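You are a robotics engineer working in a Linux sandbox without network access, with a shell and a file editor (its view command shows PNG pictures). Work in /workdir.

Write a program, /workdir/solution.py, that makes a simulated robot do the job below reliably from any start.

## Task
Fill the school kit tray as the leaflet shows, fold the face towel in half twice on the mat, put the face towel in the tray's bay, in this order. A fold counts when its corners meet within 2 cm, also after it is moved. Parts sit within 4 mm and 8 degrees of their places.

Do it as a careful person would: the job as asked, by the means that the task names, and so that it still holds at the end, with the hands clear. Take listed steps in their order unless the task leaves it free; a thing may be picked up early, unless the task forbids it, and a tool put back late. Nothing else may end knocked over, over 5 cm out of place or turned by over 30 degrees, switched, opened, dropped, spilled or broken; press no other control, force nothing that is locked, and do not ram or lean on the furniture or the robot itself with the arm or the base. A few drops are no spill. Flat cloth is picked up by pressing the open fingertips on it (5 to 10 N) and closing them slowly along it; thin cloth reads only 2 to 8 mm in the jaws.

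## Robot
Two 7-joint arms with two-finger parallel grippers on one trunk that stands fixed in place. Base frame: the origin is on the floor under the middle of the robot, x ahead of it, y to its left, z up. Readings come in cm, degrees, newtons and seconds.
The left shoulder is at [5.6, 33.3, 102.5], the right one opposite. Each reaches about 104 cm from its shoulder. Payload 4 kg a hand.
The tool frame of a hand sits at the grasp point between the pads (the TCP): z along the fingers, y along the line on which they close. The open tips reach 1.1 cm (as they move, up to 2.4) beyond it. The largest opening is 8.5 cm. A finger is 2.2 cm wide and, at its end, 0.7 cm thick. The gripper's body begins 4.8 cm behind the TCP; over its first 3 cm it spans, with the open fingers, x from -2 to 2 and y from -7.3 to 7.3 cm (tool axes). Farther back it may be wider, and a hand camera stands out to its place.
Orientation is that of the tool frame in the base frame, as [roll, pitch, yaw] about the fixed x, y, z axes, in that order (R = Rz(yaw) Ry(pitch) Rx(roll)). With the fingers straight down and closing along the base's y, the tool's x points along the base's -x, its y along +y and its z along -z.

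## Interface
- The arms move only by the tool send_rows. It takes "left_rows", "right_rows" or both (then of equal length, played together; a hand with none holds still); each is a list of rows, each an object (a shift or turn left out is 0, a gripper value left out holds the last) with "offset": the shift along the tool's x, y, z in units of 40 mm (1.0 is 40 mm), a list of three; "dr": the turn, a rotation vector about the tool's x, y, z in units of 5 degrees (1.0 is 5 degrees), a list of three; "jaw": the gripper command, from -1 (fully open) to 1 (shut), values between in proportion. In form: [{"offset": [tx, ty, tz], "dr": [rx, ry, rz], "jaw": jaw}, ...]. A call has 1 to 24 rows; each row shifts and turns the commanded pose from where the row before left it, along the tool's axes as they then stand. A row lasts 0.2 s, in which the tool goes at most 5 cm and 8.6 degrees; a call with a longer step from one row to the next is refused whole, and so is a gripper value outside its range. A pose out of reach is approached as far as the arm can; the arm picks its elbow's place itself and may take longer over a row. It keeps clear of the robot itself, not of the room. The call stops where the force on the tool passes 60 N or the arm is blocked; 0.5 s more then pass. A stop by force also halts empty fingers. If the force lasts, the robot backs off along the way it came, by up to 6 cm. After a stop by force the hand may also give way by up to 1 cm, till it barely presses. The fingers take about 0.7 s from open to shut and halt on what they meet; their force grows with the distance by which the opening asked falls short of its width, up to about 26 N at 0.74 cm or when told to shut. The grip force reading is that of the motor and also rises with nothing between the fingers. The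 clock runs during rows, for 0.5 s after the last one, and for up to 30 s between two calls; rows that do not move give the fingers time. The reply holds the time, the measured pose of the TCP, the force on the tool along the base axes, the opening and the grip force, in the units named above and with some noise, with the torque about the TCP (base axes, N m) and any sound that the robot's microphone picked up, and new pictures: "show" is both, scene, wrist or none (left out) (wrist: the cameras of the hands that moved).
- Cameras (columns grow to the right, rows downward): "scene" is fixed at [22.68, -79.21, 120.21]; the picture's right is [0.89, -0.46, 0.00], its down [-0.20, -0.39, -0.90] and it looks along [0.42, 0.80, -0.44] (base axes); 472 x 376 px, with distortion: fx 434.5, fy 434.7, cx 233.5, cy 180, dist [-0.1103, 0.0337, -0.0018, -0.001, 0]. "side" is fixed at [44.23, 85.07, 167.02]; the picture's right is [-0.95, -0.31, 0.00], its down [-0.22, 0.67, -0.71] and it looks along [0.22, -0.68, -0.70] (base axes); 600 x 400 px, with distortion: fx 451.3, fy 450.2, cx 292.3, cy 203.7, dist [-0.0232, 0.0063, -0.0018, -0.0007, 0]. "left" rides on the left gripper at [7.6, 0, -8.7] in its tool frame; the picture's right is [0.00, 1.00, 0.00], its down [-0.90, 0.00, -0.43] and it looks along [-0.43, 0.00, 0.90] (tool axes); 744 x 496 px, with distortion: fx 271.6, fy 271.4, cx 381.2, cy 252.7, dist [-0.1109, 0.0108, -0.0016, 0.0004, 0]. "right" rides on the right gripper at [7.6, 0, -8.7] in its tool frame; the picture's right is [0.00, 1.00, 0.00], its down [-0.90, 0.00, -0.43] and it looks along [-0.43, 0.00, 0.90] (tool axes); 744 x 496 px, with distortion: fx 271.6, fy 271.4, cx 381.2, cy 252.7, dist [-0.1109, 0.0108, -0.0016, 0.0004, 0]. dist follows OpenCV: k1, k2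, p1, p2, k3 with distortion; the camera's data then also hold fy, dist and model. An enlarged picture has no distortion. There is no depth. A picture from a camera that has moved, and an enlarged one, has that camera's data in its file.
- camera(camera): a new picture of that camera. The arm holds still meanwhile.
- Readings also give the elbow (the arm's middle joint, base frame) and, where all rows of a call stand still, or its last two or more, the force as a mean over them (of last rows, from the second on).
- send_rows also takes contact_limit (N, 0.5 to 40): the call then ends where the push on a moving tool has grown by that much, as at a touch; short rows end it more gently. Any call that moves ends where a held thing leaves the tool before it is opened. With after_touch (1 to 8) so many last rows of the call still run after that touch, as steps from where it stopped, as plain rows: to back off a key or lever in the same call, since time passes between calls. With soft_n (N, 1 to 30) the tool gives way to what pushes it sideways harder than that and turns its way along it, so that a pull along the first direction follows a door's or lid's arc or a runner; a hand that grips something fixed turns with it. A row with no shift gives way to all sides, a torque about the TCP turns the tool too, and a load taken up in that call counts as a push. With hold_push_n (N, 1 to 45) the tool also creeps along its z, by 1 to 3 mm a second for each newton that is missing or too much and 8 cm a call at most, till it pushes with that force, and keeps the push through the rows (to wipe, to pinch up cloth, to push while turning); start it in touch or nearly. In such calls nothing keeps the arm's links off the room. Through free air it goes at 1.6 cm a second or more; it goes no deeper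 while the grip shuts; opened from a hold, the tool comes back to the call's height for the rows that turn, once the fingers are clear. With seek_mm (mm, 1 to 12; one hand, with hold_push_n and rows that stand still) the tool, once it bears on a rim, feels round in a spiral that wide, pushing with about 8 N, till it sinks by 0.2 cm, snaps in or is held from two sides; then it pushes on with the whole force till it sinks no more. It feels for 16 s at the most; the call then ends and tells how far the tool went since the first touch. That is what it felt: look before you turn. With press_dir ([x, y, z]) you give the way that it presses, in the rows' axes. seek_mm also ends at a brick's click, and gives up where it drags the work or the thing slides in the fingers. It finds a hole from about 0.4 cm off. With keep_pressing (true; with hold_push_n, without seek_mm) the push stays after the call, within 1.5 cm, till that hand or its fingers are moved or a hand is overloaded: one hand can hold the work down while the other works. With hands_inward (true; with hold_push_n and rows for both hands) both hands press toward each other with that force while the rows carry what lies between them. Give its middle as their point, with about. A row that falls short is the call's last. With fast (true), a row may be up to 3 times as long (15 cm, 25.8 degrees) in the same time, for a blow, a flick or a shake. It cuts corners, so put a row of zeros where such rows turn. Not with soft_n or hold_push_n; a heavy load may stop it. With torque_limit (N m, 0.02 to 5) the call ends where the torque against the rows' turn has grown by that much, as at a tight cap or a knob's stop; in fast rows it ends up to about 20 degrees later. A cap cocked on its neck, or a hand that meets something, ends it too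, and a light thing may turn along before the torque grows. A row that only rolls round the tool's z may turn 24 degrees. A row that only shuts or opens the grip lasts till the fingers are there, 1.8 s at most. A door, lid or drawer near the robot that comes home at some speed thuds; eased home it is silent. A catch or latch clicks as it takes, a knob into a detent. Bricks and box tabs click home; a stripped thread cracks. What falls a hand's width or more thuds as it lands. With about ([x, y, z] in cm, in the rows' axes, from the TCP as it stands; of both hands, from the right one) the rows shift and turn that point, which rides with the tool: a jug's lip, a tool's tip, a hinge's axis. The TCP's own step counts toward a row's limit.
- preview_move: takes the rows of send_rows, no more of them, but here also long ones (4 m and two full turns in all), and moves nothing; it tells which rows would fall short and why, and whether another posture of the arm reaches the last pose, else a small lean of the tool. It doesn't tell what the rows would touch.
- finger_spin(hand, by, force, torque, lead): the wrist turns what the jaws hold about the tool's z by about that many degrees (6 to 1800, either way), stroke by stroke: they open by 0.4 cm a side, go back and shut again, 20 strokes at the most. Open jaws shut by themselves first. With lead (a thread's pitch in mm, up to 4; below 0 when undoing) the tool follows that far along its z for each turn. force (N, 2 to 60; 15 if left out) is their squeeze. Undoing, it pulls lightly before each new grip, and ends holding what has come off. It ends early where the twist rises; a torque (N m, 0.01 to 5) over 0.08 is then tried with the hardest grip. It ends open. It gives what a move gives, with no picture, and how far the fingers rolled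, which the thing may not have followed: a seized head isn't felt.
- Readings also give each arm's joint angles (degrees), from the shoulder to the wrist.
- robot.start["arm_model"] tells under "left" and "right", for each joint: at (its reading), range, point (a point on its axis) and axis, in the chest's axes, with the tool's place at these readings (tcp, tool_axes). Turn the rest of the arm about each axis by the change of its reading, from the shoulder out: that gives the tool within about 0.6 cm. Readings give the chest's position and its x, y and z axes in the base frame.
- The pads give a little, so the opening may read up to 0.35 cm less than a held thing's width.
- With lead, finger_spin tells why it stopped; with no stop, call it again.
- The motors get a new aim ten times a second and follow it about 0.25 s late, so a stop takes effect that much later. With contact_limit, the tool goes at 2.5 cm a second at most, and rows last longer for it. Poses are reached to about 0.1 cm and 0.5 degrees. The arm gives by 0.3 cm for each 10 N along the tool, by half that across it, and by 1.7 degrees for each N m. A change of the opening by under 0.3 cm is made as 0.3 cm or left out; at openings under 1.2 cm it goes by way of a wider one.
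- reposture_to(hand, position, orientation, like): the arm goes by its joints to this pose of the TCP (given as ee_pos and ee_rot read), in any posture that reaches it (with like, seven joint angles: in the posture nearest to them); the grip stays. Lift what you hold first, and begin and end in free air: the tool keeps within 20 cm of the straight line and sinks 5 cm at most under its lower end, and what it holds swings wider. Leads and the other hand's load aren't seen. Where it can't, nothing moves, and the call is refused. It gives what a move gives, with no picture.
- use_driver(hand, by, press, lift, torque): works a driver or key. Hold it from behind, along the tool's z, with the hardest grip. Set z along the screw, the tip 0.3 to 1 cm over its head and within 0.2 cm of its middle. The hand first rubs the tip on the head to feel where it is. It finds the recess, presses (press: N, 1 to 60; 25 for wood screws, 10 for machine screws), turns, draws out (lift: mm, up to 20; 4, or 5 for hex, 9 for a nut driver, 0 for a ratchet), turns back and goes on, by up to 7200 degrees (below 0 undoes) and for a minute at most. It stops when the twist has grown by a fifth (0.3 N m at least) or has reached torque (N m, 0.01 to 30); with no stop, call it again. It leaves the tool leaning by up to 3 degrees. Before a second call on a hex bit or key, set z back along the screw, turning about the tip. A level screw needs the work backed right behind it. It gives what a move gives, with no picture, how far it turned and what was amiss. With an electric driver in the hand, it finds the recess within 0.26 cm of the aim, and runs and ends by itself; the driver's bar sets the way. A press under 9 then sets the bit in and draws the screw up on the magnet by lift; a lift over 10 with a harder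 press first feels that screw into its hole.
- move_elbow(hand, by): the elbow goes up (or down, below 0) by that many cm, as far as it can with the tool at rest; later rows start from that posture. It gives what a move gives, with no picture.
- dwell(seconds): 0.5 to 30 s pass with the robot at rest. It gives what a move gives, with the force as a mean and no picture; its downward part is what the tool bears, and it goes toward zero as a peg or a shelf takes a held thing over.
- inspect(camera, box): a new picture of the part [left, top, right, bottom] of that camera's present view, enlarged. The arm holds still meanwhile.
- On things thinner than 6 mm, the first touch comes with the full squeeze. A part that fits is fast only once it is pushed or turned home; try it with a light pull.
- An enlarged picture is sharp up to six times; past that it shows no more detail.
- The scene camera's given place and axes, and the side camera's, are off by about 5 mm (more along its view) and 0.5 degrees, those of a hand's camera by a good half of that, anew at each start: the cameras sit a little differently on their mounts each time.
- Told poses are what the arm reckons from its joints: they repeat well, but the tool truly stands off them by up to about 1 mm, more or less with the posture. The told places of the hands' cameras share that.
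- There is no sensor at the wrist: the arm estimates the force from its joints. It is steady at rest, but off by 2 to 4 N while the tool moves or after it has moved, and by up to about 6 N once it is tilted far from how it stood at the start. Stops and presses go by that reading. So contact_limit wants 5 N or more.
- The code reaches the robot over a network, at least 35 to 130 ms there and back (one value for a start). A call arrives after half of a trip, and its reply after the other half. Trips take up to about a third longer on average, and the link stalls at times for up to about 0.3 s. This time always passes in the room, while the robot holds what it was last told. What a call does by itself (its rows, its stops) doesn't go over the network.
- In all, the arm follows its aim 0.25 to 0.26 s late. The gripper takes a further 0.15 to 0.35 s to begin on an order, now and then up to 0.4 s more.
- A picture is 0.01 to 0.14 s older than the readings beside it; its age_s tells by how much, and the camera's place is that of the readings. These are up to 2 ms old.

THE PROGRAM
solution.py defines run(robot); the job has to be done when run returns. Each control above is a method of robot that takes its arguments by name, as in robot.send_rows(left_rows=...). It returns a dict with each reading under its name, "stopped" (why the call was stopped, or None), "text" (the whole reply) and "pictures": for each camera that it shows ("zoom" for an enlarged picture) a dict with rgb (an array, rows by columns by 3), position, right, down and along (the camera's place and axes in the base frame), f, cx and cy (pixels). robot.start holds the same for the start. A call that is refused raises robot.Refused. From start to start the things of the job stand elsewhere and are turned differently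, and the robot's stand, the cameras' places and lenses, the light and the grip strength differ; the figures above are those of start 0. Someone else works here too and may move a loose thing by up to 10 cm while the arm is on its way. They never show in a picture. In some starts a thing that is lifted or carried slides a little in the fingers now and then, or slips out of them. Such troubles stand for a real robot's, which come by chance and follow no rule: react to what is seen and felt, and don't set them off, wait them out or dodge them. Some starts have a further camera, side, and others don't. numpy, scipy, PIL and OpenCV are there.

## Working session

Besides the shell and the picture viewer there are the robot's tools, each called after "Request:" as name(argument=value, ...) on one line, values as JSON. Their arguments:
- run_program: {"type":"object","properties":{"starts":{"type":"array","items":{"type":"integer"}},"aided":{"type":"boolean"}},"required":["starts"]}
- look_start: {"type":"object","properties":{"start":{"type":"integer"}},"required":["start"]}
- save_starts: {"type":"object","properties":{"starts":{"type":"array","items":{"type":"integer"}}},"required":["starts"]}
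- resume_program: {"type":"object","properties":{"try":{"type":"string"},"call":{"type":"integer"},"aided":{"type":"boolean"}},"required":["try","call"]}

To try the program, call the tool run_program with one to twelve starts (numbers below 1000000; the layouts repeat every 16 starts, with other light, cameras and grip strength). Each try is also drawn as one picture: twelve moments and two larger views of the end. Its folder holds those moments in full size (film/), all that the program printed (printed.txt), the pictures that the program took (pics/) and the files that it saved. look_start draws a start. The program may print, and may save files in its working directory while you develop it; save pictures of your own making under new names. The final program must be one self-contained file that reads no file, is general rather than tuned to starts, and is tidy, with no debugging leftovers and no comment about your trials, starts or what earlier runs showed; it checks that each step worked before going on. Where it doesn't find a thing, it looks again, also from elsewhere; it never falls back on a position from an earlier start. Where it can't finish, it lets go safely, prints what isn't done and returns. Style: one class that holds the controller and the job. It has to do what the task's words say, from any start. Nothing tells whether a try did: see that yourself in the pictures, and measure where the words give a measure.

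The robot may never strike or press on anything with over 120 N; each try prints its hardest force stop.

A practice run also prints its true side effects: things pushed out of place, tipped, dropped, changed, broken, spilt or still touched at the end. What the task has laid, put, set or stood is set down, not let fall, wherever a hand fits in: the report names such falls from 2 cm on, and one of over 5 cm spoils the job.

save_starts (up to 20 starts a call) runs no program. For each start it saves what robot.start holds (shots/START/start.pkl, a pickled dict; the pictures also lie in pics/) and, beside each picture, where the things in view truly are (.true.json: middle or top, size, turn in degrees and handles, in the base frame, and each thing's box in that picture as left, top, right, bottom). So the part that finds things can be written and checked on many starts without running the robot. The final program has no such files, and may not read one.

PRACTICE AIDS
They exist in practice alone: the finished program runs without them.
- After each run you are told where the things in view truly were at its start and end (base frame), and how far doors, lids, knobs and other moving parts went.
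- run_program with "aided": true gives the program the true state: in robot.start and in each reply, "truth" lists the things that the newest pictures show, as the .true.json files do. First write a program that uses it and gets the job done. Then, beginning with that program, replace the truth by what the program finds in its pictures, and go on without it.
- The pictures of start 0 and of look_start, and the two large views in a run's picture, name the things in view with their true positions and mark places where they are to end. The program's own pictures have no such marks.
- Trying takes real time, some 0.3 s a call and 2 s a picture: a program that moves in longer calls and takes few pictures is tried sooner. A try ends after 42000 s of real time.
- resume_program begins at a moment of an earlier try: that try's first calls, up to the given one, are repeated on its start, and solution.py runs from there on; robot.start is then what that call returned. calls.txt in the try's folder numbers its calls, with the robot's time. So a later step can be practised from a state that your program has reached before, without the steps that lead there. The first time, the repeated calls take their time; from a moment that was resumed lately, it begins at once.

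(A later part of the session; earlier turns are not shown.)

```bash
cd /workdir/src; cat d_plan.py e_parts.py
```

```text
    # ------------------------------------------------------------------ choosing grips

    def seat(self, part, tray=None):
        return (tray or self.tray) @ place(*part.socket, FLOOR)

    def obstacles(self, tray, places, without):
        """What a hand has to keep clear of, as (points, wanted gap) for each thing; the cabinet comes first."""
        rim = box_points((-15, -10, TRAY_HEIGHT), (5, 10, TRAY_HEIGHT), 1.)
        rim = rim[np.abs(rim[:, :2] - BAY[:2]).max(1) > 9.5]
        block = box_points((5, -10, TRAY_HEIGHT), (15, 10, TRAY_HEIGHT), 1.)
        leaflet = box_points((0, 1, 0), (0, 61, 29), 2.5) @ turn(Y, 30).T + LEAFLET[0, 0] * X
        cabinet = box_points((-2, -40, 0), (30, -24, 50), 3.)
        things = [(self.bench.apply(cabinet), 3.), (self.bench.apply(leaflet), 1.5), (tray.apply(rim), .8), (tray.apply(block), .3)]
        if self.stand:
            things.append((self.stand.apply(box_points((-2.2, -5.3, 0), (2.2, 5.3, 3), 1.)), 1.2))
        return things + [(pose.apply(part_points(part)), 1.2) for part, pose in places.items() if part is not without]

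    @staticmethod
    def grips(part, lying):
        """The ways to hold a part by its upper end; for one that lies, also with the fingertips short of its far side."""
        found = []
        depths = (1.9,) if part is ERASER else (3.,) if part is NOTEBOOK else (3.2, 2.2)
        sides = (0,) if part.round else (90, 270) if part is NOTEBOOK else (0, 90, 180, 270)
        for azimuth, lean, depth in itertools.product(sides, (-45, -30, -15, 0, 10, 20, 27, 35, 42, 50, 60), depths):
            width, breadth, R = part.size[azimuth % 180 == 0], part.size[azimuth % 180 > 0], tool(azimuth, lean)
            sine, cosine = abs(R[2, 0]), abs(R[2, 2])
            beyond = min(1.2 * sine, breadth / 2 - .15 - 1.1 * cosine) if lying and abs(lean) > 40 else 1.2 * sine
            ends = (part.size[2] - depth + 1.1 * sine) * UP + beyond * flat(R[:, 2])
            for aside in (-2.9, 2.9) if part is NOTEBOOK else (0,):
                if aside * R[1, 2] <= 1e-6:
                    pose = Pose(ends + aside * Y - tip(width) * R[:, 2], R)
                    cost = (lean / 40) ** 2 + 2 * (depths[0] - depth) + width / 3
                    skews = (0, -1, 1, -1.6, 1.6) if part is NOTEBOOK else (0,)
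                    found += [Grip(pose, width, lean, skew, cost + 10 * abs(skew)) for skew in skews]
        return found

    @staticmethod
    def taking_pose(source, grip):
        """Where the hand goes to take a part; a skew grip leans toward one face to gain reach."""
        pose = source @ grip.tool
        toward = grip.skew * np.sign(grip.tool.R[1, 2])
        return Pose(pose.p, source.R @ rz(7 * toward) @ turn(Y, -3 * grip.skew) @ grip.tool.R) if grip.skew else pose

    @staticmethod
    def opening(grip, taking):
        return min(8.5, grip.width + (1.6 if taking else .7))

    def grip_cost(self, hand, grip, where, things, taking):
        """How awkward and how tight it is for a hand to take or leave a part at a pose."""
        pose = self.taking_pose(where, grip) if taking else where @ grip.tool
        cost, width = strain(hand, pose), self.opening(grip, taking)
        if cost == np.inf:
            return cost
        middles, halves = hand_boxes(width)
        if (pose.apply(middles)[:, 2] - halves @ np.abs(pose.R[2])).min() < TABLE + .05:
            return np.inf
        for points, wanted in things:
            gap = hand_gap(pose, width, points)
            cost += 8 * above(-gap, -wanted, wanted) + 100 * (gap < .15)
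        return cost

    @staticmethod
    def alike(part, pose):
        """The poses in which a part looks and fits the same."""
        turns = range(0, 360, 15) if part.round else (0, 180) if part is CRAYONS else (0,)
        return [pose @ place(yaw=angle) for angle in turns]

    def best_ends(self, part, holds, pose, things, taking):
        """For each hold (hand, grip) that works, the best of a part's like poses: {number: (cost, pose)}."""
        ends = {i: cheapest((self.grip_cost(*hold, where, things, taking), where) for where in self.alike(part, pose))
                for i, hold in enumerate(holds) if taking or not hold[1].skew}
        return {i: end for i, end in ends.items() if end[0] < np.inf}

    def plan(self, part, tray, places):
        """The best way for a part to its socket, as (cost, legs), with as few changes of grip as will do."""
        things = self.obstacles(tray, places, part)
        holds = list(itertools.product(HANDS, self.grips(part, part in places and places[part].R[2, 2] < .7)))
        if self.held:
            holds += [(hand, grip._replace(skew=0)) for hand, (_, grip) in self.held.items()]
            ways = {len(holds) - 1: (0, [Leg(*holds[-1], None, None)])}
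        else:
            ways = {i: (cost + holds[i][1].cost, [Leg(*holds[i], where, None)])
                    for i, (cost, where) in self.best_ends(part, holds, places[part], things, True).items()}
        leaves = self.best_ends(part, holds, self.seat(part, tray), things, False)
        best = np.inf, None
        for good_enough in (8, 30, np.inf):
            best = cheapest([best] + [(cost + leaves[i][0] + above(abs(holds[i][1].lean - 8), 12, 10), ending(legs, leaves[i][1]))
                                      for i, (cost, legs) in ways.items() if i in leaves])
            if best[0] <= good_enough:
                return best
            ways = self.handovers(ways, holds) if part is NOTEBOOK else self.stopovers(ways, holds, part, tray, things)

    def stopovers(self, ways, holds, part, tray, things):
        """Carries ways on by standing the part in the bay, or on a free spot of the bench, and taking it anew."""
        everything = np.vstack([points for points, _ in things])
        free = [spot for spot in (self.bench @ place(u, v) for v in (57, 64, 72, 80) for u in (-13, -6))
                if norm(everything[:, :2] - spot.p[:2]).min() > 6.5]
        spots = [(0, tray @ place(-4, 1.5, FLOOR))] + [(3, spot) for spot in free[:1]]
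        longer = {}
        for (extra, spot), yaw in itertools.product(spots, (0,) if part.round else range(0, 180 if part is CRAYONS else 360, 15)):
            near = [thing for thing in things if norm(thing[0] - spot.p).min() < 22]
            stops = self.alike(part, spot @ place(yaw=yaw))
            arrival = np.inf, None
            for (cost, legs), stop in itertools.product(sorted(ways.values(), key=lambda way: way[0]), stops):
                if cost < arrival[0]:
                    arrival = cheapest([arrival, (cost + self.grip_cost(*legs[-1][:2], stop, near, False), ending(legs, stop))])
            for (i, (hand, grip)), stop in itertools.product(enumerate(holds), stops):
                cost, known = arrival[0] + extra + SECOND_GRIP + grip.cost, longer.get(i, (np.inf,))[0]
                if cost < known:
                    cost += self.grip_cost(hand, grip, stop, near, True)
                    if cost < known:
                        longer[i] = cost, arrival[1] + [Leg(hand, grip, stop, None)]
        return longer

    def handovers(self, ways, holds):
        """Carries ways on by passing the notebook from hand to hand in the air."""
        meetings = [self.bench @ place(-8, v, 6, yaw) for v in (22, 32) for yaw in range(0, 360, 15)]
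        strains = np.array([[strain(hand, meeting @ grip.tool) for meeting in meetings] for hand, grip in holds])
        across = np.array([meeting.R[1] for meeting in meetings])
        longer = {}
        for i, (cost, legs) in sorted(ways.items(), key=lambda item: item[1][0]):
            giver, first = holds[i]
            points = first.tool.apply(hand_points(first.width, 2.5))
            for j, (taker, second) in enumerate(holds):
                apart = across @ (second.tool.R[:, 2] - first.tool.R[:, 2]) * SIDE[giver]
                effort = cost + SECOND_GRIP + second.cost + strains[i] + strains[j] + above(-apart, -.8, .25)
                known = longer.get(j, (np.inf,))[0]
                if giver == taker or second.skew or effort.min() >= known:
                    continue
                gap = min(hand_gap(second.tool.shifted(-back * second.tool.R[:, 2]), 3.5, points) for back in (0, 3, 6))
                total, meeting = effort.min() + above(-gap, -2.5, 1), meetings[effort.argmin()]
                if gap > 1 and total < known:
                    longer[j] = total, ending(legs, meeting) + [Leg(taker, second, meeting, None)]
        return longer

    # ------------------------------------------------------------------ filling the tray

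    def find_bench(self):
        """Finds the tray, whose first place gives the bench its frame, and calibrates the cameras over it."""
        for azimuth in (0, 40, -40):
            self.move({hand: Pose(np.array([46, 28 * SIDE[hand], 107.]), tool(azimuth, 25)) for hand in HANDS}, width=8.5)
            if self.locate_tray([self.look(hand) for hand in HANDS]):
                break
        else:
            raise Failed('the tray is not to be seen')
        self.bench = self.tray
        for hand in ('right', 'left'):
            self.park(OTHER[hand])
            self.calibrate(hand)
        self.measure_tray('left')
        self.bench = self.tray

    def shift_tray(self, goal):
        """Slides the tray to a pose, holding the front wall of its bay."""
        def wall(tray, side):
            return tray @ Pose(np.array([-14.8, 0, 1.4 + tip(0)]), tool(90 * side))

        _, (hand, side) = cheapest((strain(hand, wall(self.tray, side)) + strain(hand, wall(goal, side)), (hand, side))
                                   for hand in HANDS for side in (-1, 1))
        self.park(OTHER[hand])
        for _ in range(4):
            self.travel(hand, wall(self.tray, side).shifted(14 * UP), width=2.6)
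            self.measure_tray(hand)
            if norm(self.tray.p - goal.p) < 1.5 and angle_between(self.tray, goal) < 5:
                return
            self.travel(hand, wall(self.tray, side).shifted(3 * UP))
            if not self.move({hand: wall(self.tray, side)}, contact_limit=12):
                continue
            self.grip(hand, 0)
            if self.width(hand) > .1:
                self.follow({hand: self.line(hand, self.pose(hand), wall(goal, side), .7, 1.5)})
                self.set_tray(goal)
            self.grip(hand, 2.6)
        raise Failed('the tray does not slide')

    def hover(self, hand, pose):
        """A pose right over another, from which the hand looks without touching anything."""
        tops = [where.apply(part_points(part, 50.))[:, 2].max() for part, where in self.places.items()
                if norm((where.p - pose.p)[:2]) < 20]
        return self.within_reach(hand, self.raised(hand, pose.shifted(2 * UP), max(tops + [TABLE + 8]) + 1.5))

    def check_bench(self, hand):
        """Makes sure that the loose parts in a hand's view are still where they were seen."""
        view = self.look(hand)
        for part, pose in self.places.items():
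            shape = part_shape(part)
            if part not in self.seated and len(shape.edges(pose, view, self.in_sight(part))) > len(shape.points) / 5 \
                    and norm((pose.p - self.pose(hand).p)[:2]) < 20 \
                    and self.fit_part(part, pose, [view], (.25, .25, .1, .5, .5, 3))[1] < .25:
                raise Moved(part)

    def take(self, part, leg):
        """Looks at a part from close by, takes it and lifts it off."""
        hand, grip = leg.hand, leg.grip
        likeness = self.places[part].inverse() @ leg.source
        self.travel(hand, self.hover(hand, self.taking_pose(leg.source, grip)), width=self.opening(grip, True))
        self.check_bench(hand)
        view = self.look(hand, self.places[part].apply(part_points(part, 50.) * [1.6, 1.2, 1]))
        tilt = .3 if self.places[part].R[2, 2] > .99 else 2
        where, support = self.fit_part(part, self.places[part], [view], (.3, .3, .08, tilt, tilt, .1 if part.round and tilt < 1 else 4))
        if support < .45:
            raise Moved(part)
        self.places[part] = where
        goal, here = self.taking_pose(where @ likeness, grip), self.pose(hand)
        level = self.within_reach(hand, Pose(at(goal.p, here.p[2]), goal.R))
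        self.follow({hand: self.line(hand, here, level, 1.) + self.line(hand, level, goal.shifted(3.6 * UP), 2.)})
        if not self.move({hand: goal}, .5, contact_limit=12) and norm(self.pose(hand).p - goal.p) > .5:
            self.rise(hand, 4)
            raise Failed('the hand met something on its way to the ' + part.name)
        self.grip(hand, grip.width - .7)
        if abs(self.width(hand) - grip.width + .15) > .45:
            self.grip(hand, self.opening(grip, True))
            self.rise(hand, 4)
            raise Failed('the jaws missed the ' + part.name)
        del self.places[part]
        self.held[hand] = part, grip
        self.rise(hand, 4 if part is NOTEBOOK else 1.5, .8)

    def holding(self, hand, where):
        """The pose of a hand that puts the part that it holds at a pose."""
        return where @ self.held[hand][1].tool

    def let_go(self, hand):
        part, grip = self.held.pop(hand)
        self.places[part] = self.pose(hand) @ grip.tool.inverse()
        self.grip(hand, self.opening(grip, False))
        self.rise(hand, 3.6)

    def stand_down(self, hand, where):
        """Stands the held part upright on a level surface."""
        self.travel(hand, self.holding(hand, where).shifted(4 * UP))
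        self.watch(OTHER[hand])
        self.measure_held(hand, False)
        self.move({hand: self.holding(hand, where).shifted(.8 * UP)}, 1.)
        self.move({hand: self.holding(hand, where)}, .2, contact_limit=8)
        self.let_go(hand)

    def pass_on(self, giver, where, grip):
        """Passes the held notebook to the other hand."""
        taker = OTHER[giver]
        self.travel(giver, self.holding(giver, where))
        self.watch(taker)
        self.measure_held(giver, False)
        self.move({giver: self.holding(giver, where)}, 1.)
        goal = where @ grip.tool
        back = goal.shifted(-6 * goal.R[:, 2])
        self.travel(taker, back.shifted(-8 * SIDE[giver] * Y), width=3.)
        if not (self.move({taker: back}, 2.) and self.move({taker: goal}, contact_limit=12)):
            self.move({taker: back}, 2.)
            raise Failed('the hands do not meet')
        self.grip(taker, 0)
        if self.width(taker) < .25:
            self.grip(taker, 3.)
            self.move({taker: back}, 2.)
            raise Failed('the jaws missed the notebook')
        self.held[taker] = self.held.pop(giver)[0], grip
        self.grip(giver, 3.)
        here = self.pose(giver)
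        clear = here.shifted(-6 * here.R[:, 2])
        self.follow({giver: self.line(giver, here, clear, 1.5) + self.line(giver, clear, clear.shifted(8 * SIDE[giver] * Y))})

    def insert(self, hand, likeness):
        """Lowers the held part into its socket, and sees that it has entered before it goes all the way."""
        part, depth = self.held[hand][0], TRAY_HEIGHT - FLOOR

        def over(tray, height, aside=(0, 0)):
            return self.holding(hand, self.seat(part, tray) @ place(*aside, height) @ likeness)

        self.travel(hand, over(self.tray, depth + 2.5))
        self.watch(OTHER[hand])
        for aside in ((0, 0), (0, 0), (.12, 0), (-.12, 0), (0, .2), (0, -.2)):
            tray = self.measure_held(hand, True)
            self.move({hand: over(tray, depth + 1.2, aside)}, 1.)
            self.move({hand: over(tray, depth + .4, aside)}, .4)
            self.move({hand: over(tray, depth - .9, aside)}, .2, contact_limit=8)
            tray = self.measure_held(hand, True)
            foot = self.seat(part, tray).inverse() @ self.pose(hand) @ self.held[hand][1].tool.inverse()
            if foot.apply(part_points(part, 50.))[:, 2].min() < depth - .5 and foot.R[2, 2] > np.cos(np.radians(4)):
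                self.move({hand: over(tray, .05)}, .4, contact_limit=10)
                self.let_go(hand)
                return self.check_seat(part, hand)
            self.rise(hand, 2.5)
        raise Failed('the %s does not enter its socket' % part.name)

    def check_seat(self, part, hand):
        """Looks with both hands whether a part stands on the floor of its socket."""
        self.move({hand: self.within_reach(hand, self.pose(hand).shifted(3 * UP))})
        points = np.vstack([self.seat(part).apply(part_points(part, 50.)), self.tray.apply(BLOCK.points)])
        views = [self.look(each, points) for each in (hand, OTHER[hand])]
        for view in views:
            seen, support = self.fit_tray(self.tray, view)
            view.pose = self.tray @ seen.inverse() @ view.pose if support > .4 else view.pose
        seated, support = self.fit_seated(part, views)
        if not seated or support < .4:
            raise Moved(part)
        self.seated.append(part)
        self.set_tray(self.tray)

    def put_in(self, part):
        _, legs = self.plan(part, self.tray, self.places)
        if legs is None:
            raise Failed('no hand can take the ' + part.name)
        for leg, following in zip(legs, legs[1:] + [None]):
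            self.park(OTHER[leg.hand])
            if leg.hand not in self.held:
                self.take(part, leg)
            if following is None:
                self.insert(leg.hand, self.seat(part).inverse() @ leg.target)
            elif part is NOTEBOOK:
                self.pass_on(leg.hand, leg.target, following.grip)
            else:
                self.stand_down(leg.hand, leg.target)

    def empty_hands(self):
        """Sets down in the bay whatever a hand still holds."""
        for hand, (part, grip) in list(self.held.items()):
            with contextlib.suppress(Failed):
                self.park(OTHER[hand])
                pose = self.pose(hand)
                points = (pose @ grip.tool.inverse()).apply(part_points(part, 50.))
                self.travel(hand, pose.shifted(self.tray.apply(BAY + 4.5 * UP) - at(points.mean(0), points[:, 2].min())))
                self.move({hand: self.pose(hand).shifted(-4.3 * UP)}, .3, contact_limit=6)
            if hand in self.held:
                self.let_go(hand)
                self.astray[part] = middle(part, self.places[part])

    def fill_tray(self):
        self.find_loose_parts()
        self.shift_tray(self.bench @ place(-PULL))
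        for part in LEAFLET_ORDER:
            troubles = []
            while part not in self.seated:
                try:
                    self.recover(troubles)
                    if part not in self.seated:
                        self.put_in(part)
                except Failed as trouble:
                    troubles.append(trouble)
                    if len(troubles) > 7:
                        raise
        self.shift_tray(self.bench)

    def recover(self, troubles):
        """Finds anew what failed steps may have moved; after two failures in a row a held part is set down."""
        if troubles and isinstance(troubles[-1], Moved):
            part = troubles[-1].part
            self.astray[part] = middle(part, self.places[part])
        for hand, (part, grip) in list(self.held.items()):
            if self.width(hand) < grip.width - .5 or isinstance(troubles[-1], Slipped):
                self.astray[part] = at(self.pose(hand).p, TABLE)
                del self.held[hand]
        if len(troubles) % 2 == 0 and NOTEBOOK in self.seated:
            self.empty_hands()
        if troubles:
            self.check_tray()
        self.find_strays()
```

```bash
cd /workdir/src; cat f_towel.py dev.py dev2.py x0.py x4.py
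```

```text
    # ------------------------------------------------------------------ folding the towel

    @staticmethod
    def patches(view, height):
        """The outlines of the patches of towel in a view, the largest first, taken to lie at a height over the table."""
        mask = cv2.morphologyEx(view.colours['pink'].astype(np.uint8), cv2.MORPH_OPEN, np.ones((2, 2)), anchor=(0, 0))
        pieces = sorted(cv2.findContours(mask, cv2.RETR_EXTERNAL, cv2.CHAIN_APPROX_NONE)[0], key=cv2.contourArea, reverse=True)
        if not pieces or cv2.contourArea(pieces[0]) < 800:
            raise Failed('the towel is not to be seen')
        return [view.on_level(piece[:, 0].astype(float), TABLE + height) - height * UP for piece in pieces if cv2.contourArea(piece) > 60]

    def look_down(self, point):
        """A picture of the bench round a point, from the nearer hand."""
        over = Pose(at(point - 16 * self.bench.R[:, 0], TABLE + 25), self.bench.R @ tool(0, 28))
        hand = self.free_hand(over)
        self.travel(hand, self.within_reach(hand, over), width=8.5)
        return self.look(hand)

    def see_towel(self, around, height, size, state):
        """Finds the towel, turned nearly as `around`, and makes sure that it has the size of a state: (view, outline, pose)."""
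        point = around.p
        for aside in (0, 6 * Y, -6 * Y):
            view = self.look_down(point + aside)
            outline = self.patches(view, height)[0]
            (x, y), _, angle = cv2.minAreaRect(outline[:, :2].astype(np.float32))
            cloth = place(x, y, TABLE, heading(around.R[:, 0]) + wrap(angle - heading(around.R[:, 0]), 90))
            if np.abs(np.ptp(cloth.local(outline), axis=0)[:2] - size).max() < 2.5:
                return view, outline, cloth
            point = cloth.p
        raise Failed('the towel does not lie ' + state)

    def see_halved(self, around):
        return self.see_towel(around, 1., (TOWEL + 1.2, TOWEL / 2 + .6), 'folded in half')[1:]

    def see_folded(self, around):
        """A view of the twice folded towel, its frame (x from the four corners across it) and where those corners lie."""
        view, outline, cloth = self.see_towel(around @ place(yaw=45), 1.8, TOWEL / 2 + .8, 'folded twice')
        return view, cloth @ place(yaw=-45), self.corner(outline, cloth, -1, 1)

    @staticmethod
    def corner(outline, frame, x, y):
        """Where the outermost edges of the layers meet; the signs x and y tell the corner in a frame."""
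        points = frame.local(outline) * [x, y, 1]
        near = points[norm(points - points[points[:, :2].sum(1).argmax()]) < 2.8]
        return frame.apply(near.max(0) * [x, y, 1])

    def see_corner(self, hand, frame, x, y, expected, height, tolerance):
        """Finds a corner of the towel from where a hand stands; x and y tell which one in a frame."""
        view = self.look(hand)
        near = np.vstack([np.zeros((0, 3))] + [patch for patch in self.patches(view, height) if norm(patch - expected).min() < 3.5])
        for shape, pose, _ in view.hands:  # the pads mirror the towel's colour
            near = near[~shape.hides(pose, view.pose.p, near + height * UP, .15)]
        near = near[norm(near - expected) < 7]
        if not len(near) or norm(self.corner(near, frame, x, y) - expected) > tolerance:
            raise Failed('the towel is not where it was')
        return self.corner(near, frame, x, y)

    def stance(self, hand, frames, lean, azimuths=(-90, 90), width=3.):
        """The best tool axes for fingertips that ride in a frame which takes several poses: (cost, axes)."""
        things = self.obstacles(self.tray, self.places, None)
        options = []
        for azimuth in azimuths:
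            poses = [fingertips(frame.p, frame.R @ tool(azimuth, lean), 0) for frame in frames]
            cost = sum(strain(hand, pose) for pose in poses) + lean / 8
            if cost < np.inf:
                cost += sum(above(-hand_gap(pose, width, thing), -1, .3) for pose in poses for thing, _ in things)
            options.append((cost, tool(azimuth, lean)))
        return cheapest(options)

    def pinch(self, spots, layers):
        """Presses open fingertips on the towel and closes them along it; spots are the poses of the touch."""
        for height in (3, 0):
            goals = {hand: fingertips(spot.p + (layers * .55 + height) * UP, spot.R, PINCH) for hand, spot in spots.items()}
            if not self.move(goals, width=PINCH):
                raise Failed('a hand is held up on its way to the towel')
        rows = [{}] * 3 + [{'jaw': jaw(opening)} for opening in np.linspace(PINCH, 0, 5)[1:]]
        down = -next(iter(spots.values())).R[2]
        self.on_cloth = list(spots)
        self.call('send_rows', **{hand + '_rows': rows for hand in spots}, hold_push_n=7, press_dir=down.tolist())
        self.check_layers(layers)

    def check_layers(self, layers):
        if min(map(self.width, self.on_cloth)) < LEAST_WIDTH[layers]:
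            raise Slipped('not all layers of the towel are in the fingers')

    def carry(self, holds, corners, step=1.8):
        """Moves pinched cloth along a broken line of (x, y, z, yaw); holds are the fingertips' poses in the moving frame."""
        corners = np.array(corners)
        corners[:, 3] = np.unwrap(corners[:, 3], period=360)
        frames = [place(*values) for values in polyline(corners, step)]
        paths = {hand: [self.within_reach(hand, fingertips(*(frame @ hold), 0)) for frame in frames] for hand, hold in holds.items()}
        if not self.follow(paths):
            raise Failed('the arms cannot carry the towel there')

    @contextlib.contextmanager
    def lifted(self, holds, corners, layers):
        """Lifts pinched cloth along a broken line, and lays it back as it was if that or the look that follows fails."""
        gone = 2
        try:
            self.carry(holds, corners[:2])
            self.check_layers(layers)
            gone = len(corners)
            self.carry(holds, corners[1:])
            self.check_layers(layers)
            yield
        except Failed:
            back = place(*corners[0]) @ place(-1.5, 0, .8)
            self.carry(holds, corners[1:gone][::-1] + way(back, (0, 0, 0)))
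            raise

    def release(self, width):
        hands, self.on_cloth = self.on_cloth, []
        self.call('send_rows', **{hand + '_rows': [{'jaw': jaw(width)}] for hand in hands})
        self.move({hand: self.within_reach(hand, self.pose(hand).shifted(5 * UP)) for hand in hands}, 1.4)

    def plan_first_fold(self, cloth, span):
        """Chooses the edge to lift: the fold's frame, each hand's side in it, how far the edge is drawn, and the tools' axes."""
        options = []
        for frame, lean in itertools.product((cloth, cloth @ place(yaw=90)), (10, 20, 28, 35)):
            sides = {hand: SIDE[hand] * np.sign(frame.R[1, 1]) for hand in HANDS}
            top = frame.local(self.bench.apply(MAT))[0] - 20
            stances = {hand: self.stance(hand, [frame @ place(x, side * span, z) for x, z in ((-13.5, 0), (top, 13), (top + 17, 4))], lean)
                       for hand, side in sides.items()}
            options.append((sum(cost for cost, _ in stances.values()), (frame, sides, top, {hand: R for hand, (_, R) in stances.items()})))
        cost, plan = cheapest(options)
        if cost == np.inf:
            raise Failed('the hands do not reach the towel')
        return plan

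    def first_fold(self):
        """Lays one edge of the open towel on the opposite one, a hand at each corner.

        Returns the halved towel's frame, whose x is the way of the second fold, and the side of its open edges.
        """
        mat, inset = self.bench @ place(*MAT), np.array([1.6, 1.2, 0])
        span = TOWEL / 2 - inset[1] - .25
        _, outline, cloth = self.see_towel(mat, .45, TOWEL + .8, 'open')
        frame, sides, top, axes = self.plan_first_fold(cloth, span)
        onward = -np.sign(frame.local(self.tray.apply(BAY))[1] - frame.local(mat.p)[1])
        corners = {hand: self.corner(outline, frame, -1, side) for hand, side in sides.items()}
        for hand in HANDS:
            self.travel(hand, self.within_reach(hand, fingertips(corners[hand] + 9 * UP, frame.R @ axes[hand], PINCH)), width=PINCH)
            self.elbow_up(hand, 2)
        corners = {hand: self.see_corner(hand, frame, -1, side, corners[hand], .5, 1.5) for hand, side in sides.items()}
        edge = between(corners, sides)
        self.pinch({hand: Pose(corners[hand] + edge.R @ (inset * [1, -side, 0]), edge.R @ axes[hand]) for hand, side in sides.items()}, 1)

        frame = Pose(frame.p, edge.R)
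        start = frame.local(edge.p) + inset[0] * X
        aside = start[1] + np.clip(frame.local(mat.apply(-1.5 * Y))[1] - start[1], -2, 2)
        rise = way(frame, start + .2 * UP, start + [-1, 0, 5], (top, aside, 13), (top + 5, aside, 13), (top + 9, aside, 10))
        with self.lifted({hand: Pose(side * span * Y, axes[hand]) for hand, side in sides.items()}, rise, 1):
            end = between({hand: self.see_corner(hand, frame, 1, side, frame.apply([top + 21, aside + side * TOWEL / 2, 0]), .6, 5)
                           for hand, side in sides.items()}, sides)
        gathered = top + 20.3 - frame.local(end.p)[0]  # the more cloth the jaws have gathered, the farther it unrolls
        lead = 1.05 * onward + .3  # the inner layer gains on the outer one in the second fold, so it starts behind
        end = end @ place(-4.2 - 1.1 * gathered, lead, 0, -1.3 * onward)
        slack = {hand: Pose(side * (span - .3) * Y, axes[hand]) for hand, side in sides.items()}
        self.carry(slack, rise[-1:] + way(end, (-4, 0, 6.5), (-1.5, 0, 4), (0, 0, 1.5)), 1.4)
        self.release(3.)
        self.move({hand: self.within_reach(hand, self.pose(hand).shifted([0, 5 * SIDE[hand], 6])) for hand in HANDS})
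        return end @ place(-3.5, 0, 0, 90 * onward), -onward

    def second_fold(self, around, open_side):
        """Lays one end of the halved towel on the other, holding the middle of that end; returns the folded towel's frame."""
        outline, frame = self.see_halved(around)
        across = -open_side * 7.4
        start, end = (self.corner(outline, frame, x, open_side) for x in (-1, 1))
        points = [start + frame.R @ [2, across, 0], frame.p + 12 * UP, end + frame.R @ [-4, across, 3]]
        cost, (hand, axes) = cheapest((cost, (hand, axes)) for hand in HANDS for lean in (20, 28, 35)
                                      for cost, axes in [self.stance(hand, [Pose(point, frame.R) for point in points], lean)])
        if cost == np.inf:
            raise Failed('the hands do not reach the towel')
        self.park(OTHER[hand])
        self.travel(hand, self.within_reach(hand, fingertips(points[0] + frame.R @ [15, 0, 10], frame.R @ axes, 0)), width=1.3)
        before = self.see_corner(hand, frame, 1, open_side, end, 1.1, 2)
        self.move({hand: self.within_reach(hand, fingertips(points[0] + 10 * UP, frame.R @ axes, PINCH))}, width=PINCH)
        spot = Pose(self.see_corner(hand, frame, -1, open_side, start, .6, 2), frame.R) @ place(2.6, across)
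        holds = {hand: Pose(np.zeros(3), axes)}
        self.pinch({hand: spot @ holds[hand]}, 2)

        rise = way(spot, (0, 0, .5), (.5, 0, 5), (6, 0, 10.5), (12, 0, 12), (15, 0, 10))
        with self.lifted(holds, rise, 2):
            end = Pose(self.see_corner(hand, frame, 1, open_side, end, 1.1, 5), frame.R)
        gathered = end.local(before)[0]
        end = end @ place(-2.95 - .9 * gathered, across + .55 * open_side)
        self.carry(holds, rise[-1:] + way(end, (-3.5, 0, 7), (-1.2, 0, 4.5), (0, 0, 2.5)), 1.4)
        self.release(3.5)
        return end @ place(-4, 0, 0, 180 + 45 * open_side)

    # ------------------------------------------------------------------ putting the towel in the bay

    def front_edge(self, view):
        """A frame like the bench's, on the edge where the bright table top ends."""
        offsets = np.arange(FRONT_EDGE - 6, FRONT_EDGE + 6, .05)
        centre = self.bench.local(view.pose.p)[1]
        grid = self.bench.apply([[(u, centre + v, 0) for u in offsets] for v in range(-24, 25, 2)])
        light = np.median(view.read(view.rgb.sum(2, np.float32), view.project(grid)), 0)
        return self.bench @ place(offsets[ndimage.gaussian_filter1d(light, 4, order=1).argmax()])

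    def slide(self, *poses):
        """Slides the folded towel from its pose through others, pressing the open fingertips on its middle."""
        frames = [pose.shifted(2 * UP) for start, end in zip(poses, poses[1:]) for pose in [start] + arc(start, end, 6, 30)]
        cost, (hand, axes) = cheapest((cost, (hand, axes)) for hand in HANDS for lean in (0, 12, 24)
                                      for cost, axes in [self.stance(hand, frames, lean, range(0, 360, 15), 6.)])
        if cost == np.inf:
            raise Failed('the hands do not reach the towel')
        self.park(OTHER[hand])
        self.travel(hand, self.within_reach(hand, fingertips(poses[0].p + 6 * UP, poses[0].R @ axes, 6)), width=6)
        self.move({hand: fingertips(poses[0].p + 2.2 * UP, poses[0].R @ axes, 6)}, 2.)
        for start, end in zip(poses, poses[1:]):
            held = start.inverse() @ self.pose(hand)
            rows = [{}] * 3 + self.rows(hand, [frame @ held for frame in arc(start, end, 1.5, 7.5)])
            self.call('send_rows', **{hand + '_rows': rows[:24]}, hold_push_n=8, press_dir=(-axes[2]).tolist())
        with contextlib.suppress(Slipped):  # cloth that bulges between the fingers counts as held
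            self.move({hand: self.pose(hand).shifted(2 * UP)}, 1., width=6.5)
        self.rise(hand, 4, 2.)

    def plan_stowing(self, edge):
        """Chooses the hand, the spot on the table's edge, the tool's axes, and the frame in the bay to lay the towel along."""
        options = []
        for hand, v, side, lean, yaw in itertools.product(HANDS, (24, 29, 34), (-90, 90), (-30, -20, -10, 0, 10), (-45, 45)):
            spot, axes, bay = edge @ place(0, v), tool(side, lean), self.tray @ place(*BAY, yaw)
            cost = np.mean([strain(hand, tilted(frame, x, z, min(tilt, 55), width, axes))
                            for frame, keys in ((spot, CLAMPING + LIFTING), (bay, LAYING + LEAVING)) for x, z, tilt, width in keys])
            options.append((cost + (lean / 40) ** 2, (hand, spot, axes, bay)))
        cost, plan = cheapest(options)
        if cost == np.inf:
            raise Failed('no hand can take the towel to the bay')
        return plan

    def overhang(self, cloth, corner, spot):
        """Slides the folded towel till its four corners stand out over the table's edge; returns the spot where they do."""
        for _ in range(4):
            beyond, aside, _ = spot.local(corner)
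            if abs(beyond + OVERHANG) < .8 and abs(aside) < 4 and angle_between(cloth, spot) < 12:
                return spot @ place(0, aside)
            goal = spot @ place(norm(cloth.p - corner) - OVERHANG)
            self.slide(cloth, *[Pose((goal @ place(6)).p, cloth.R)] * int(goal.local(cloth.p)[0] > 8), goal)
            _, cloth, corner = self.see_folded(goal)
            self.folded = cloth
        raise Failed('the towel does not slide')

    def stow(self):
        """Clamps all four corners of the folded towel at the table's edge, and lays the towel in the bay."""
        self.check_tray()
        view, cloth, corner = self.see_folded(self.folded)
        hand, spot, axes, bay = self.plan_stowing(self.front_edge(view))
        spot = self.overhang(cloth, corner, spot)
        clamping, lifting, laying, leaving = ([tilted(frame, *key, axes) for key in keys]
                                              for frame, keys in ((spot, CLAMPING), (spot, LIFTING), (bay, LAYING), (bay, LEAVING)))
        self.park(OTHER[hand])
        self.travel(hand, clamping[0], width=8.5)
        try:
            self.sweep(hand, clamping[1:-1], 1.3)
            self.sweep(hand, clamping[-1:], 1.2, width=CLAMPING[-1][3])
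            self.grip(hand, 0)
            self.on_cloth = [hand]
            self.check_layers(4)
        except Failed:
            self.on_cloth = []
            self.sweep(hand, [clamping[-2], clamping[1], clamping[0]], 1.3, width=8.5)
            raise
        self.sweep(hand, lifting + laying[:1], 2.)
        self.check_layers(1)
        self.sweep(hand, laying[1:], 1.3)
        self.on_cloth = []
        self.sweep(hand, leaving[:1], .5, width=LEAVING[0][3])
        self.sweep(hand, leaving[1:], 1.3)
        self.folded = bay

    def check_bay(self):
        _, cloth, _ = self.see_folded(self.folded)
        if np.abs(self.tray.local(cloth.p) - BAY).max() > (BAY_SIZE - TOWEL / 2) / 2 + .5:
            raise Failed('the towel does not lie within the bay')

    # ------------------------------------------------------------------ the job

    def put_towel_down(self):
        """Lowers the hands that hold the towel to the bench, and opens them."""
        if self.on_cloth:
            with contextlib.suppress(Failed):
                self.move({hand: Pose(at(self.pose(hand).p, min(self.pose(hand).p[2], TABLE + 5)), self.pose(hand).R)
                           for hand in self.on_cloth}, contact_limit=8)
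            self.release(3.5)

    def persist(self, step, *arguments):
        """Runs a step with the towel; after a failure the hands let go, and the step begins anew with a fresh look."""
        for _ in range(3):
            with contextlib.suppress(Failed):
                return step(*arguments)
            self.put_towel_down()
        return step(*arguments)

    def clear_up(self):
        """Lets go of everything, leaves the tray where it stood and takes the hands away."""
        steps = [self.put_towel_down, self.empty_hands] + [functools.partial(self.park, hand) for hand in HANDS]
        if self.bench and norm(self.tray.p - self.bench.p) > 4:
            steps.insert(2, functools.partial(self.shift_tray, self.bench))
        for step in steps:
            with contextlib.suppress(Failed, self.robot.Refused):
                step()

    def work(self):
        to_do = ['fill the tray', 'fold the towel', 'put the towel in the bay']
        try:
            self.find_bench()
            self.fill_tray()
            to_do.pop(0)
            self.folded = self.persist(self.second_fold, *self.persist(self.first_fold))
            self.see_folded(self.folded)
            to_do.pop(0)
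            self.persist(self.stow)
            self.check_bay()
        except (Failed, self.robot.Refused) as trouble:
            print('Not done: %s (%s).' % ('; '.join(to_do), trouble))
        else:
            print('Done: the tray is filled, and the towel lies folded in its bay.')
        self.clear_up()


import pickle, time, builtins
np.set_printoptions(suppress=True, precision=2, linewidth=220)
_log = open('log.txt', 'w')
def log(*a): builtins.print(*a, file=_log, flush=True)
TRUE = {NOTEBOOK: 'yellow squared notebook', ERASER: 'eraser', HIGHLIGHTER: 'highlighter', CRAYONS: 'crayon box', TUBE: 'pencil tube', GLUE: 'glue stick'}
def txt(pose): return '%s yaw %.1f tilt %.1f' % (pose.p, heading(pose.R[:, 0]), np.degrees(np.arccos(min(1, pose.R[2, 2]))))
class Logged(KitPacker):
    n = 0; tag = ''
    def __init__(self, robot):
        super().__init__(robot); self.shots = []; self.t0 = time.time(); self.known = {}; self.note(robot.start)
    def note(self, r):
        for t in r.get('truth', []): self.known[t['name']] = t
    def call(self, control, **a):
        self.n += 1
        slip = None
        try: r = super().call(control, **a)
        except self.robot.Refused as e:
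            log(self.n, control, 'REFUSED', e); raise
        except Failed as e:
            slip = e; r = self.state; r['pictures'] = {}
        self.note(r)
        extra = [l for l in r['text'].split('\n') if not l.startswith(('left_', 'right_', 'time', 'chest', 'truth')) and 'joints allow' not in l]
        for h in HANDS:
            if h + '_rows' in a or a.get('hand') == h:
                s = self.state
                log(self.n, 't%.0f' % s['time'], control[:4], len(a.get(h + '_rows', [])), h[0].upper(), self.pose(h).p, 'F', s[h + '_contact_force'], 'w', s[h + '_grip_width'], s[h + '_grip_force'], 'q', np.round(s[h + '_joint angles']).astype(int).tolist(), r['stopped'] or '', *extra)
        for cam, p in (r.get('pictures') or {}).items():
            self.shots.append(dict(n=self.n, cam=cam, of=a.get('camera', cam), box=a.get('box'), tag=self.tag, pic={k: v for k, v in p.items() if k != 'rgb'}, truth=r.get('truth'),
                                   poses={h: tuple(self.pose(h)) for h in HANDS}, widths={h: self.width(h) for h in HANDS}, tray=self.tray and tuple(self.tray),
                                   places={q.name: tuple(v) for q, v in self.places.items()}, extra=getattr(self, 'extra', None)))
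            pickle.dump(self.shots, open('shots.pkl', 'wb'))
            log(self.n, 'picture', cam, self.tag)
        if slip: raise slip
        return r
    def follow(self, paths, **k):
        ok = super().follow(paths, **k)
        for h, p in paths.items():
            e = p[-1].inverse() @ self.pose(h)
            a = Rotation.from_matrix(e.R).as_rotvec(degrees=True) @ p[-1].R.T
            log('      err', self.pose(h).p - p[-1].p, a)
        return ok
    def plan(self, part, tray, places):
        c, legs = super().plan(part, tray, places)
        log('PLAN', part.name, '%.0f' % c, ' + '.join('%s lean %d az %d->%d skew %g' % (l.hand, l.grip.lean, heading(((l.source or l.target) @ l.grip.tool).R[:, 1]) + 90, heading((l.target @ l.grip.tool).R[:, 1]) + 90, l.grip.skew) for l in legs or []))
        return c, legs
    def tp(self, part):
        t = self.known.get(TRUE[part])
        return t and (np.array(t['centre']), t['tilt'], t['yaw'])
    def cmp(self, part, pose):
        t = self.tp(part)
        return '%s %s' % (part.name, txt(pose)) + (' | centre err %s true tilt %s yaw %s' % (pose.apply(part.size[2] / 2 * UP) - t[0], t[1], t[2]) if t else '')
    def step(self, name, *a):
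        self.tag = name; log('==', name, *a, 'real %.0f' % (time.time() - self.t0))
    def set_tray(self, pose):
        super().set_tray(pose); b = self.known.get("tray's bay")
        log('   tray', txt(self.tray), *(('err', self.tray.apply(BAY)[:2] - b['top'][:2], '%.1f' % wrap(heading(self.tray.R[:, 0]) - b['yaw'] - 90, 180)) if b else ()))
    def calibrate(self, hand):
        self.step('calibrate'); old = self.mount[hand]; super().calibrate(hand); d = old.inverse() @ self.mount[hand]
        log('   mount', hand, d.p, Rotation.from_matrix(d.R).as_rotvec(degrees=True))
    def find_loose_parts(self):
        self.step('survey'); super().find_loose_parts()
        for p in self.places: log('   found', self.cmp(p, self.places[p]))
    def examine(self, part, point):
        self.step('examine', part.name, point); r = super().examine(part, point)
        log('   examined', r and self.cmp(part, self.places[part])); return r
    def unwind(self, hand): self.step('unwind'); print('[unwind]', end=' '); super().unwind(hand)
    def locate(self, part, *a):
        r = super().locate(part, *a); log('   locate', part.name, '%.2f' % r[0], r[1] and txt(r[1])); return r
    def shift_tray(self, goal): self.step('shift'); super().shift_tray(goal)
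    def take(self, part, leg): self.step('take ' + part.name); super().take(part, leg)
    def insert(self, hand, likeness): self.step('insert'); super().insert(hand, likeness)
    def pass_on(self, *a): self.step('pass'); super().pass_on(*a)
    def stand_down(self, *a): self.step('stand down'); super().stand_down(*a)
    def check_seat(self, part, hand):
        self.step('check seat')
        try: super().check_seat(part, hand)
        finally: log('RESULT', self.cmp(part, self.seat(part)))
    def measure_held(self, hand, at_tray):
        part, old = self.held[hand]; r = super().measure_held(hand, at_tray); new = self.held[hand][1]
        d = old.tool.inverse() @ new.tool
        log('   HELD', self.cmp(part, self.pose(hand) @ new.tool.inverse()), 'change', d.p, Rotation.from_matrix(d.R).as_rotvec(degrees=True)); return r
    def recover(self, troubles):
        if troubles: self.step('recover', troubles[-1]); print('[%d: %s]' % (len(self.seated), troubles[-1]), end=' ')
        super().recover(troubles)
    def mark(self, tag, hand=None):
        if hand: self.tag = tag; self.call('camera', camera=hand)
        t = self.known.get('face towel')
        if not t: return
        C = np.array(t['own_corners']); sp = norm(C[:, None, :2] - C[None, :, :2]).max()
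        log('TOWEL', tag, C.tolist(), t['top_z'], t['lies_open'], 'spread %.1f' % sp); self.marks[tag] = C; return sp
    marks = {}
    def peek(self, tag, point):
        pic = self.robot.start['pictures']['scene']; c = View(pic, camera_pose(pic), []).project(point); self.tag = tag
        c = np.clip(c, [62, 50], [409, 325])
        self.call('inspect', camera='scene', box=[int(x) for x in np.r_[c - [62, 50], c + [62, 50]]]); self.mark(tag)
    def pinch(self, spots, layers):
        try: super().pinch(spots, layers)
        finally: log('PINCH', [self.width(h) for h in spots]); self.peek('pinched%d' % layers, list(spots.values())[-1].p)
    def release(self, width):
        self.peek('down%d' % len(self.on_cloth), self.pose(self.on_cloth[-1]).p); super().release(width)
    def check_layers(self, layers):
        log('CLAMP' if layers == 4 else 'LAYERS', *[self.width(h) for h in self.on_cloth])
        if layers == 4: self.peek('clamped', self.pose(self.on_cloth[0]).p)
        super().check_layers(layers)
    def sweep(self, hand, poses, step, **k):
        if step == .5: self.peek('laid', self.pose(hand).p)
        if len(poses) == len(LAYING) - 1 and self.on_cloth:
            super().sweep(hand, poses[:2], step, **k); self.peek('hanging', self.pose(hand).p - 10 * UP); poses = poses[2:]
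        super().sweep(hand, poses, step, **k)
    def see_towel(self, around, height, size, state):
        self.step('see towel'); r = super().see_towel(around, height, size, state); log('   cloth', txt(r[2]), np.ptp(r[2].local(r[1]), axis=0)[:2]); self.mark('seen%.1f' % height); return r
    def see_corner(self, hand, frame, x, y, expected, height, tol):
        self.tag = 'corner'; r = super().see_corner(hand, frame, x, y, expected, height, tol); t = self.known.get('face towel')
        if t:
            d = (r - np.array(t['own_corners'])) @ frame.R; log('   CORNER', hand, x, y, 'vs expected', (r - expected) @ frame.R, 'vs truth', *[(i, d[i, :2]) for i in range(4) if norm(d[i, :2]) < 4])
        return r
    def plan_stowing(self, edge):
        r = super().plan_stowing(edge); log('STOW', r[0], self.bench.local(r[1].p), r[2][2], heading(r[3].R[:, 0] @ self.tray.R)); return r
    def overhang(self, cloth, corner, spot):
        r = super().overhang(cloth, corner, spot); log('SLID', spot.local(r.p)); return r
    def put_towel_down(self):
        import sys, traceback
        if self.tag != 'end': log('TROUBLE', getattr(self, 'last', None)); print('[towel: %s]' % getattr(self, 'last', None), end=' ')
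        super().put_towel_down()
    def clear_up(self): self.step('end'); super().clear_up()
    def check_bay(self):
        try: super().check_bay()
        finally:
            t = self.known.get('face towel'); log('INBAY', t and self.tray.local(t['centre']) - BAY); self.peek('final', self.tray.p)
def _noted(name):
    def f(self, *a):
        try: return getattr(KitPacker, name)(self, *a)
        except Failed as e:
            import traceback; self.last = e; log(traceback.format_exc()); raise
    setattr(Logged, name, f)
for _n in ('first_fold', 'second_fold', 'stow', 'put_in', 'fill_tray'): _noted(_n)
P = {}
_fit = fit
def fit(shape, pose, frame, spread, views, others):
    t = time.process_time(); r = _fit(shape, pose, frame, spread, views, others); d = frame.inverse() @ r[0] @ pose.inverse() @ frame
    if len(views) < 3 and spread[0] != .5: log('      fit support %.2f' % r[1], d.p, Rotation.from_matrix(d.R).as_rotvec(degrees=True), '%.1fs' % (time.process_time() - t))
    return r
def run(robot):
    import traceback
    b = Logged(robot); log('P', P)
    try: b.work()
    except Exception as e:
        log(traceback.format_exc()); print('CRASH', repr(e))
def run(robot):
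    import traceback, os
    b = Logged(robot); st = int(os.getcwd().split('start')[1]); k = STARTS.index(st) if st in STARTS else 0
    for key, v in VARY.items(): P[key] = v[k % len(v)]
    log('P', P)
    try:
        b.find_bench()
        around, side = b.first_fold()
        around = b.second_fold(around, side)
        bay = b.stow(around)
        cloth, corner = b.see_folded(bay, None); log('INBAY', bay.local(cloth.p), heading(cloth.R[:, 0] @ bay.R), bay.local(corner)); b.peek('final', bay.p)
    except Exception as e:
        log(traceback.format_exc()); print('ERROR', repr(e))
STARTS = [34, 35, 36, 39, 41, 42, 45, 46, 21, 51, 52, 61]
VARY = dict(shift=(1.,), L=(3.8, 4.6, 5.3), out=(.3, .7, 1.3, .7, 1.2, 1.9), adv=(0, 0, 0, .7, 1., 1.2), t=(70,) * 6 + (60,) * 6)
```

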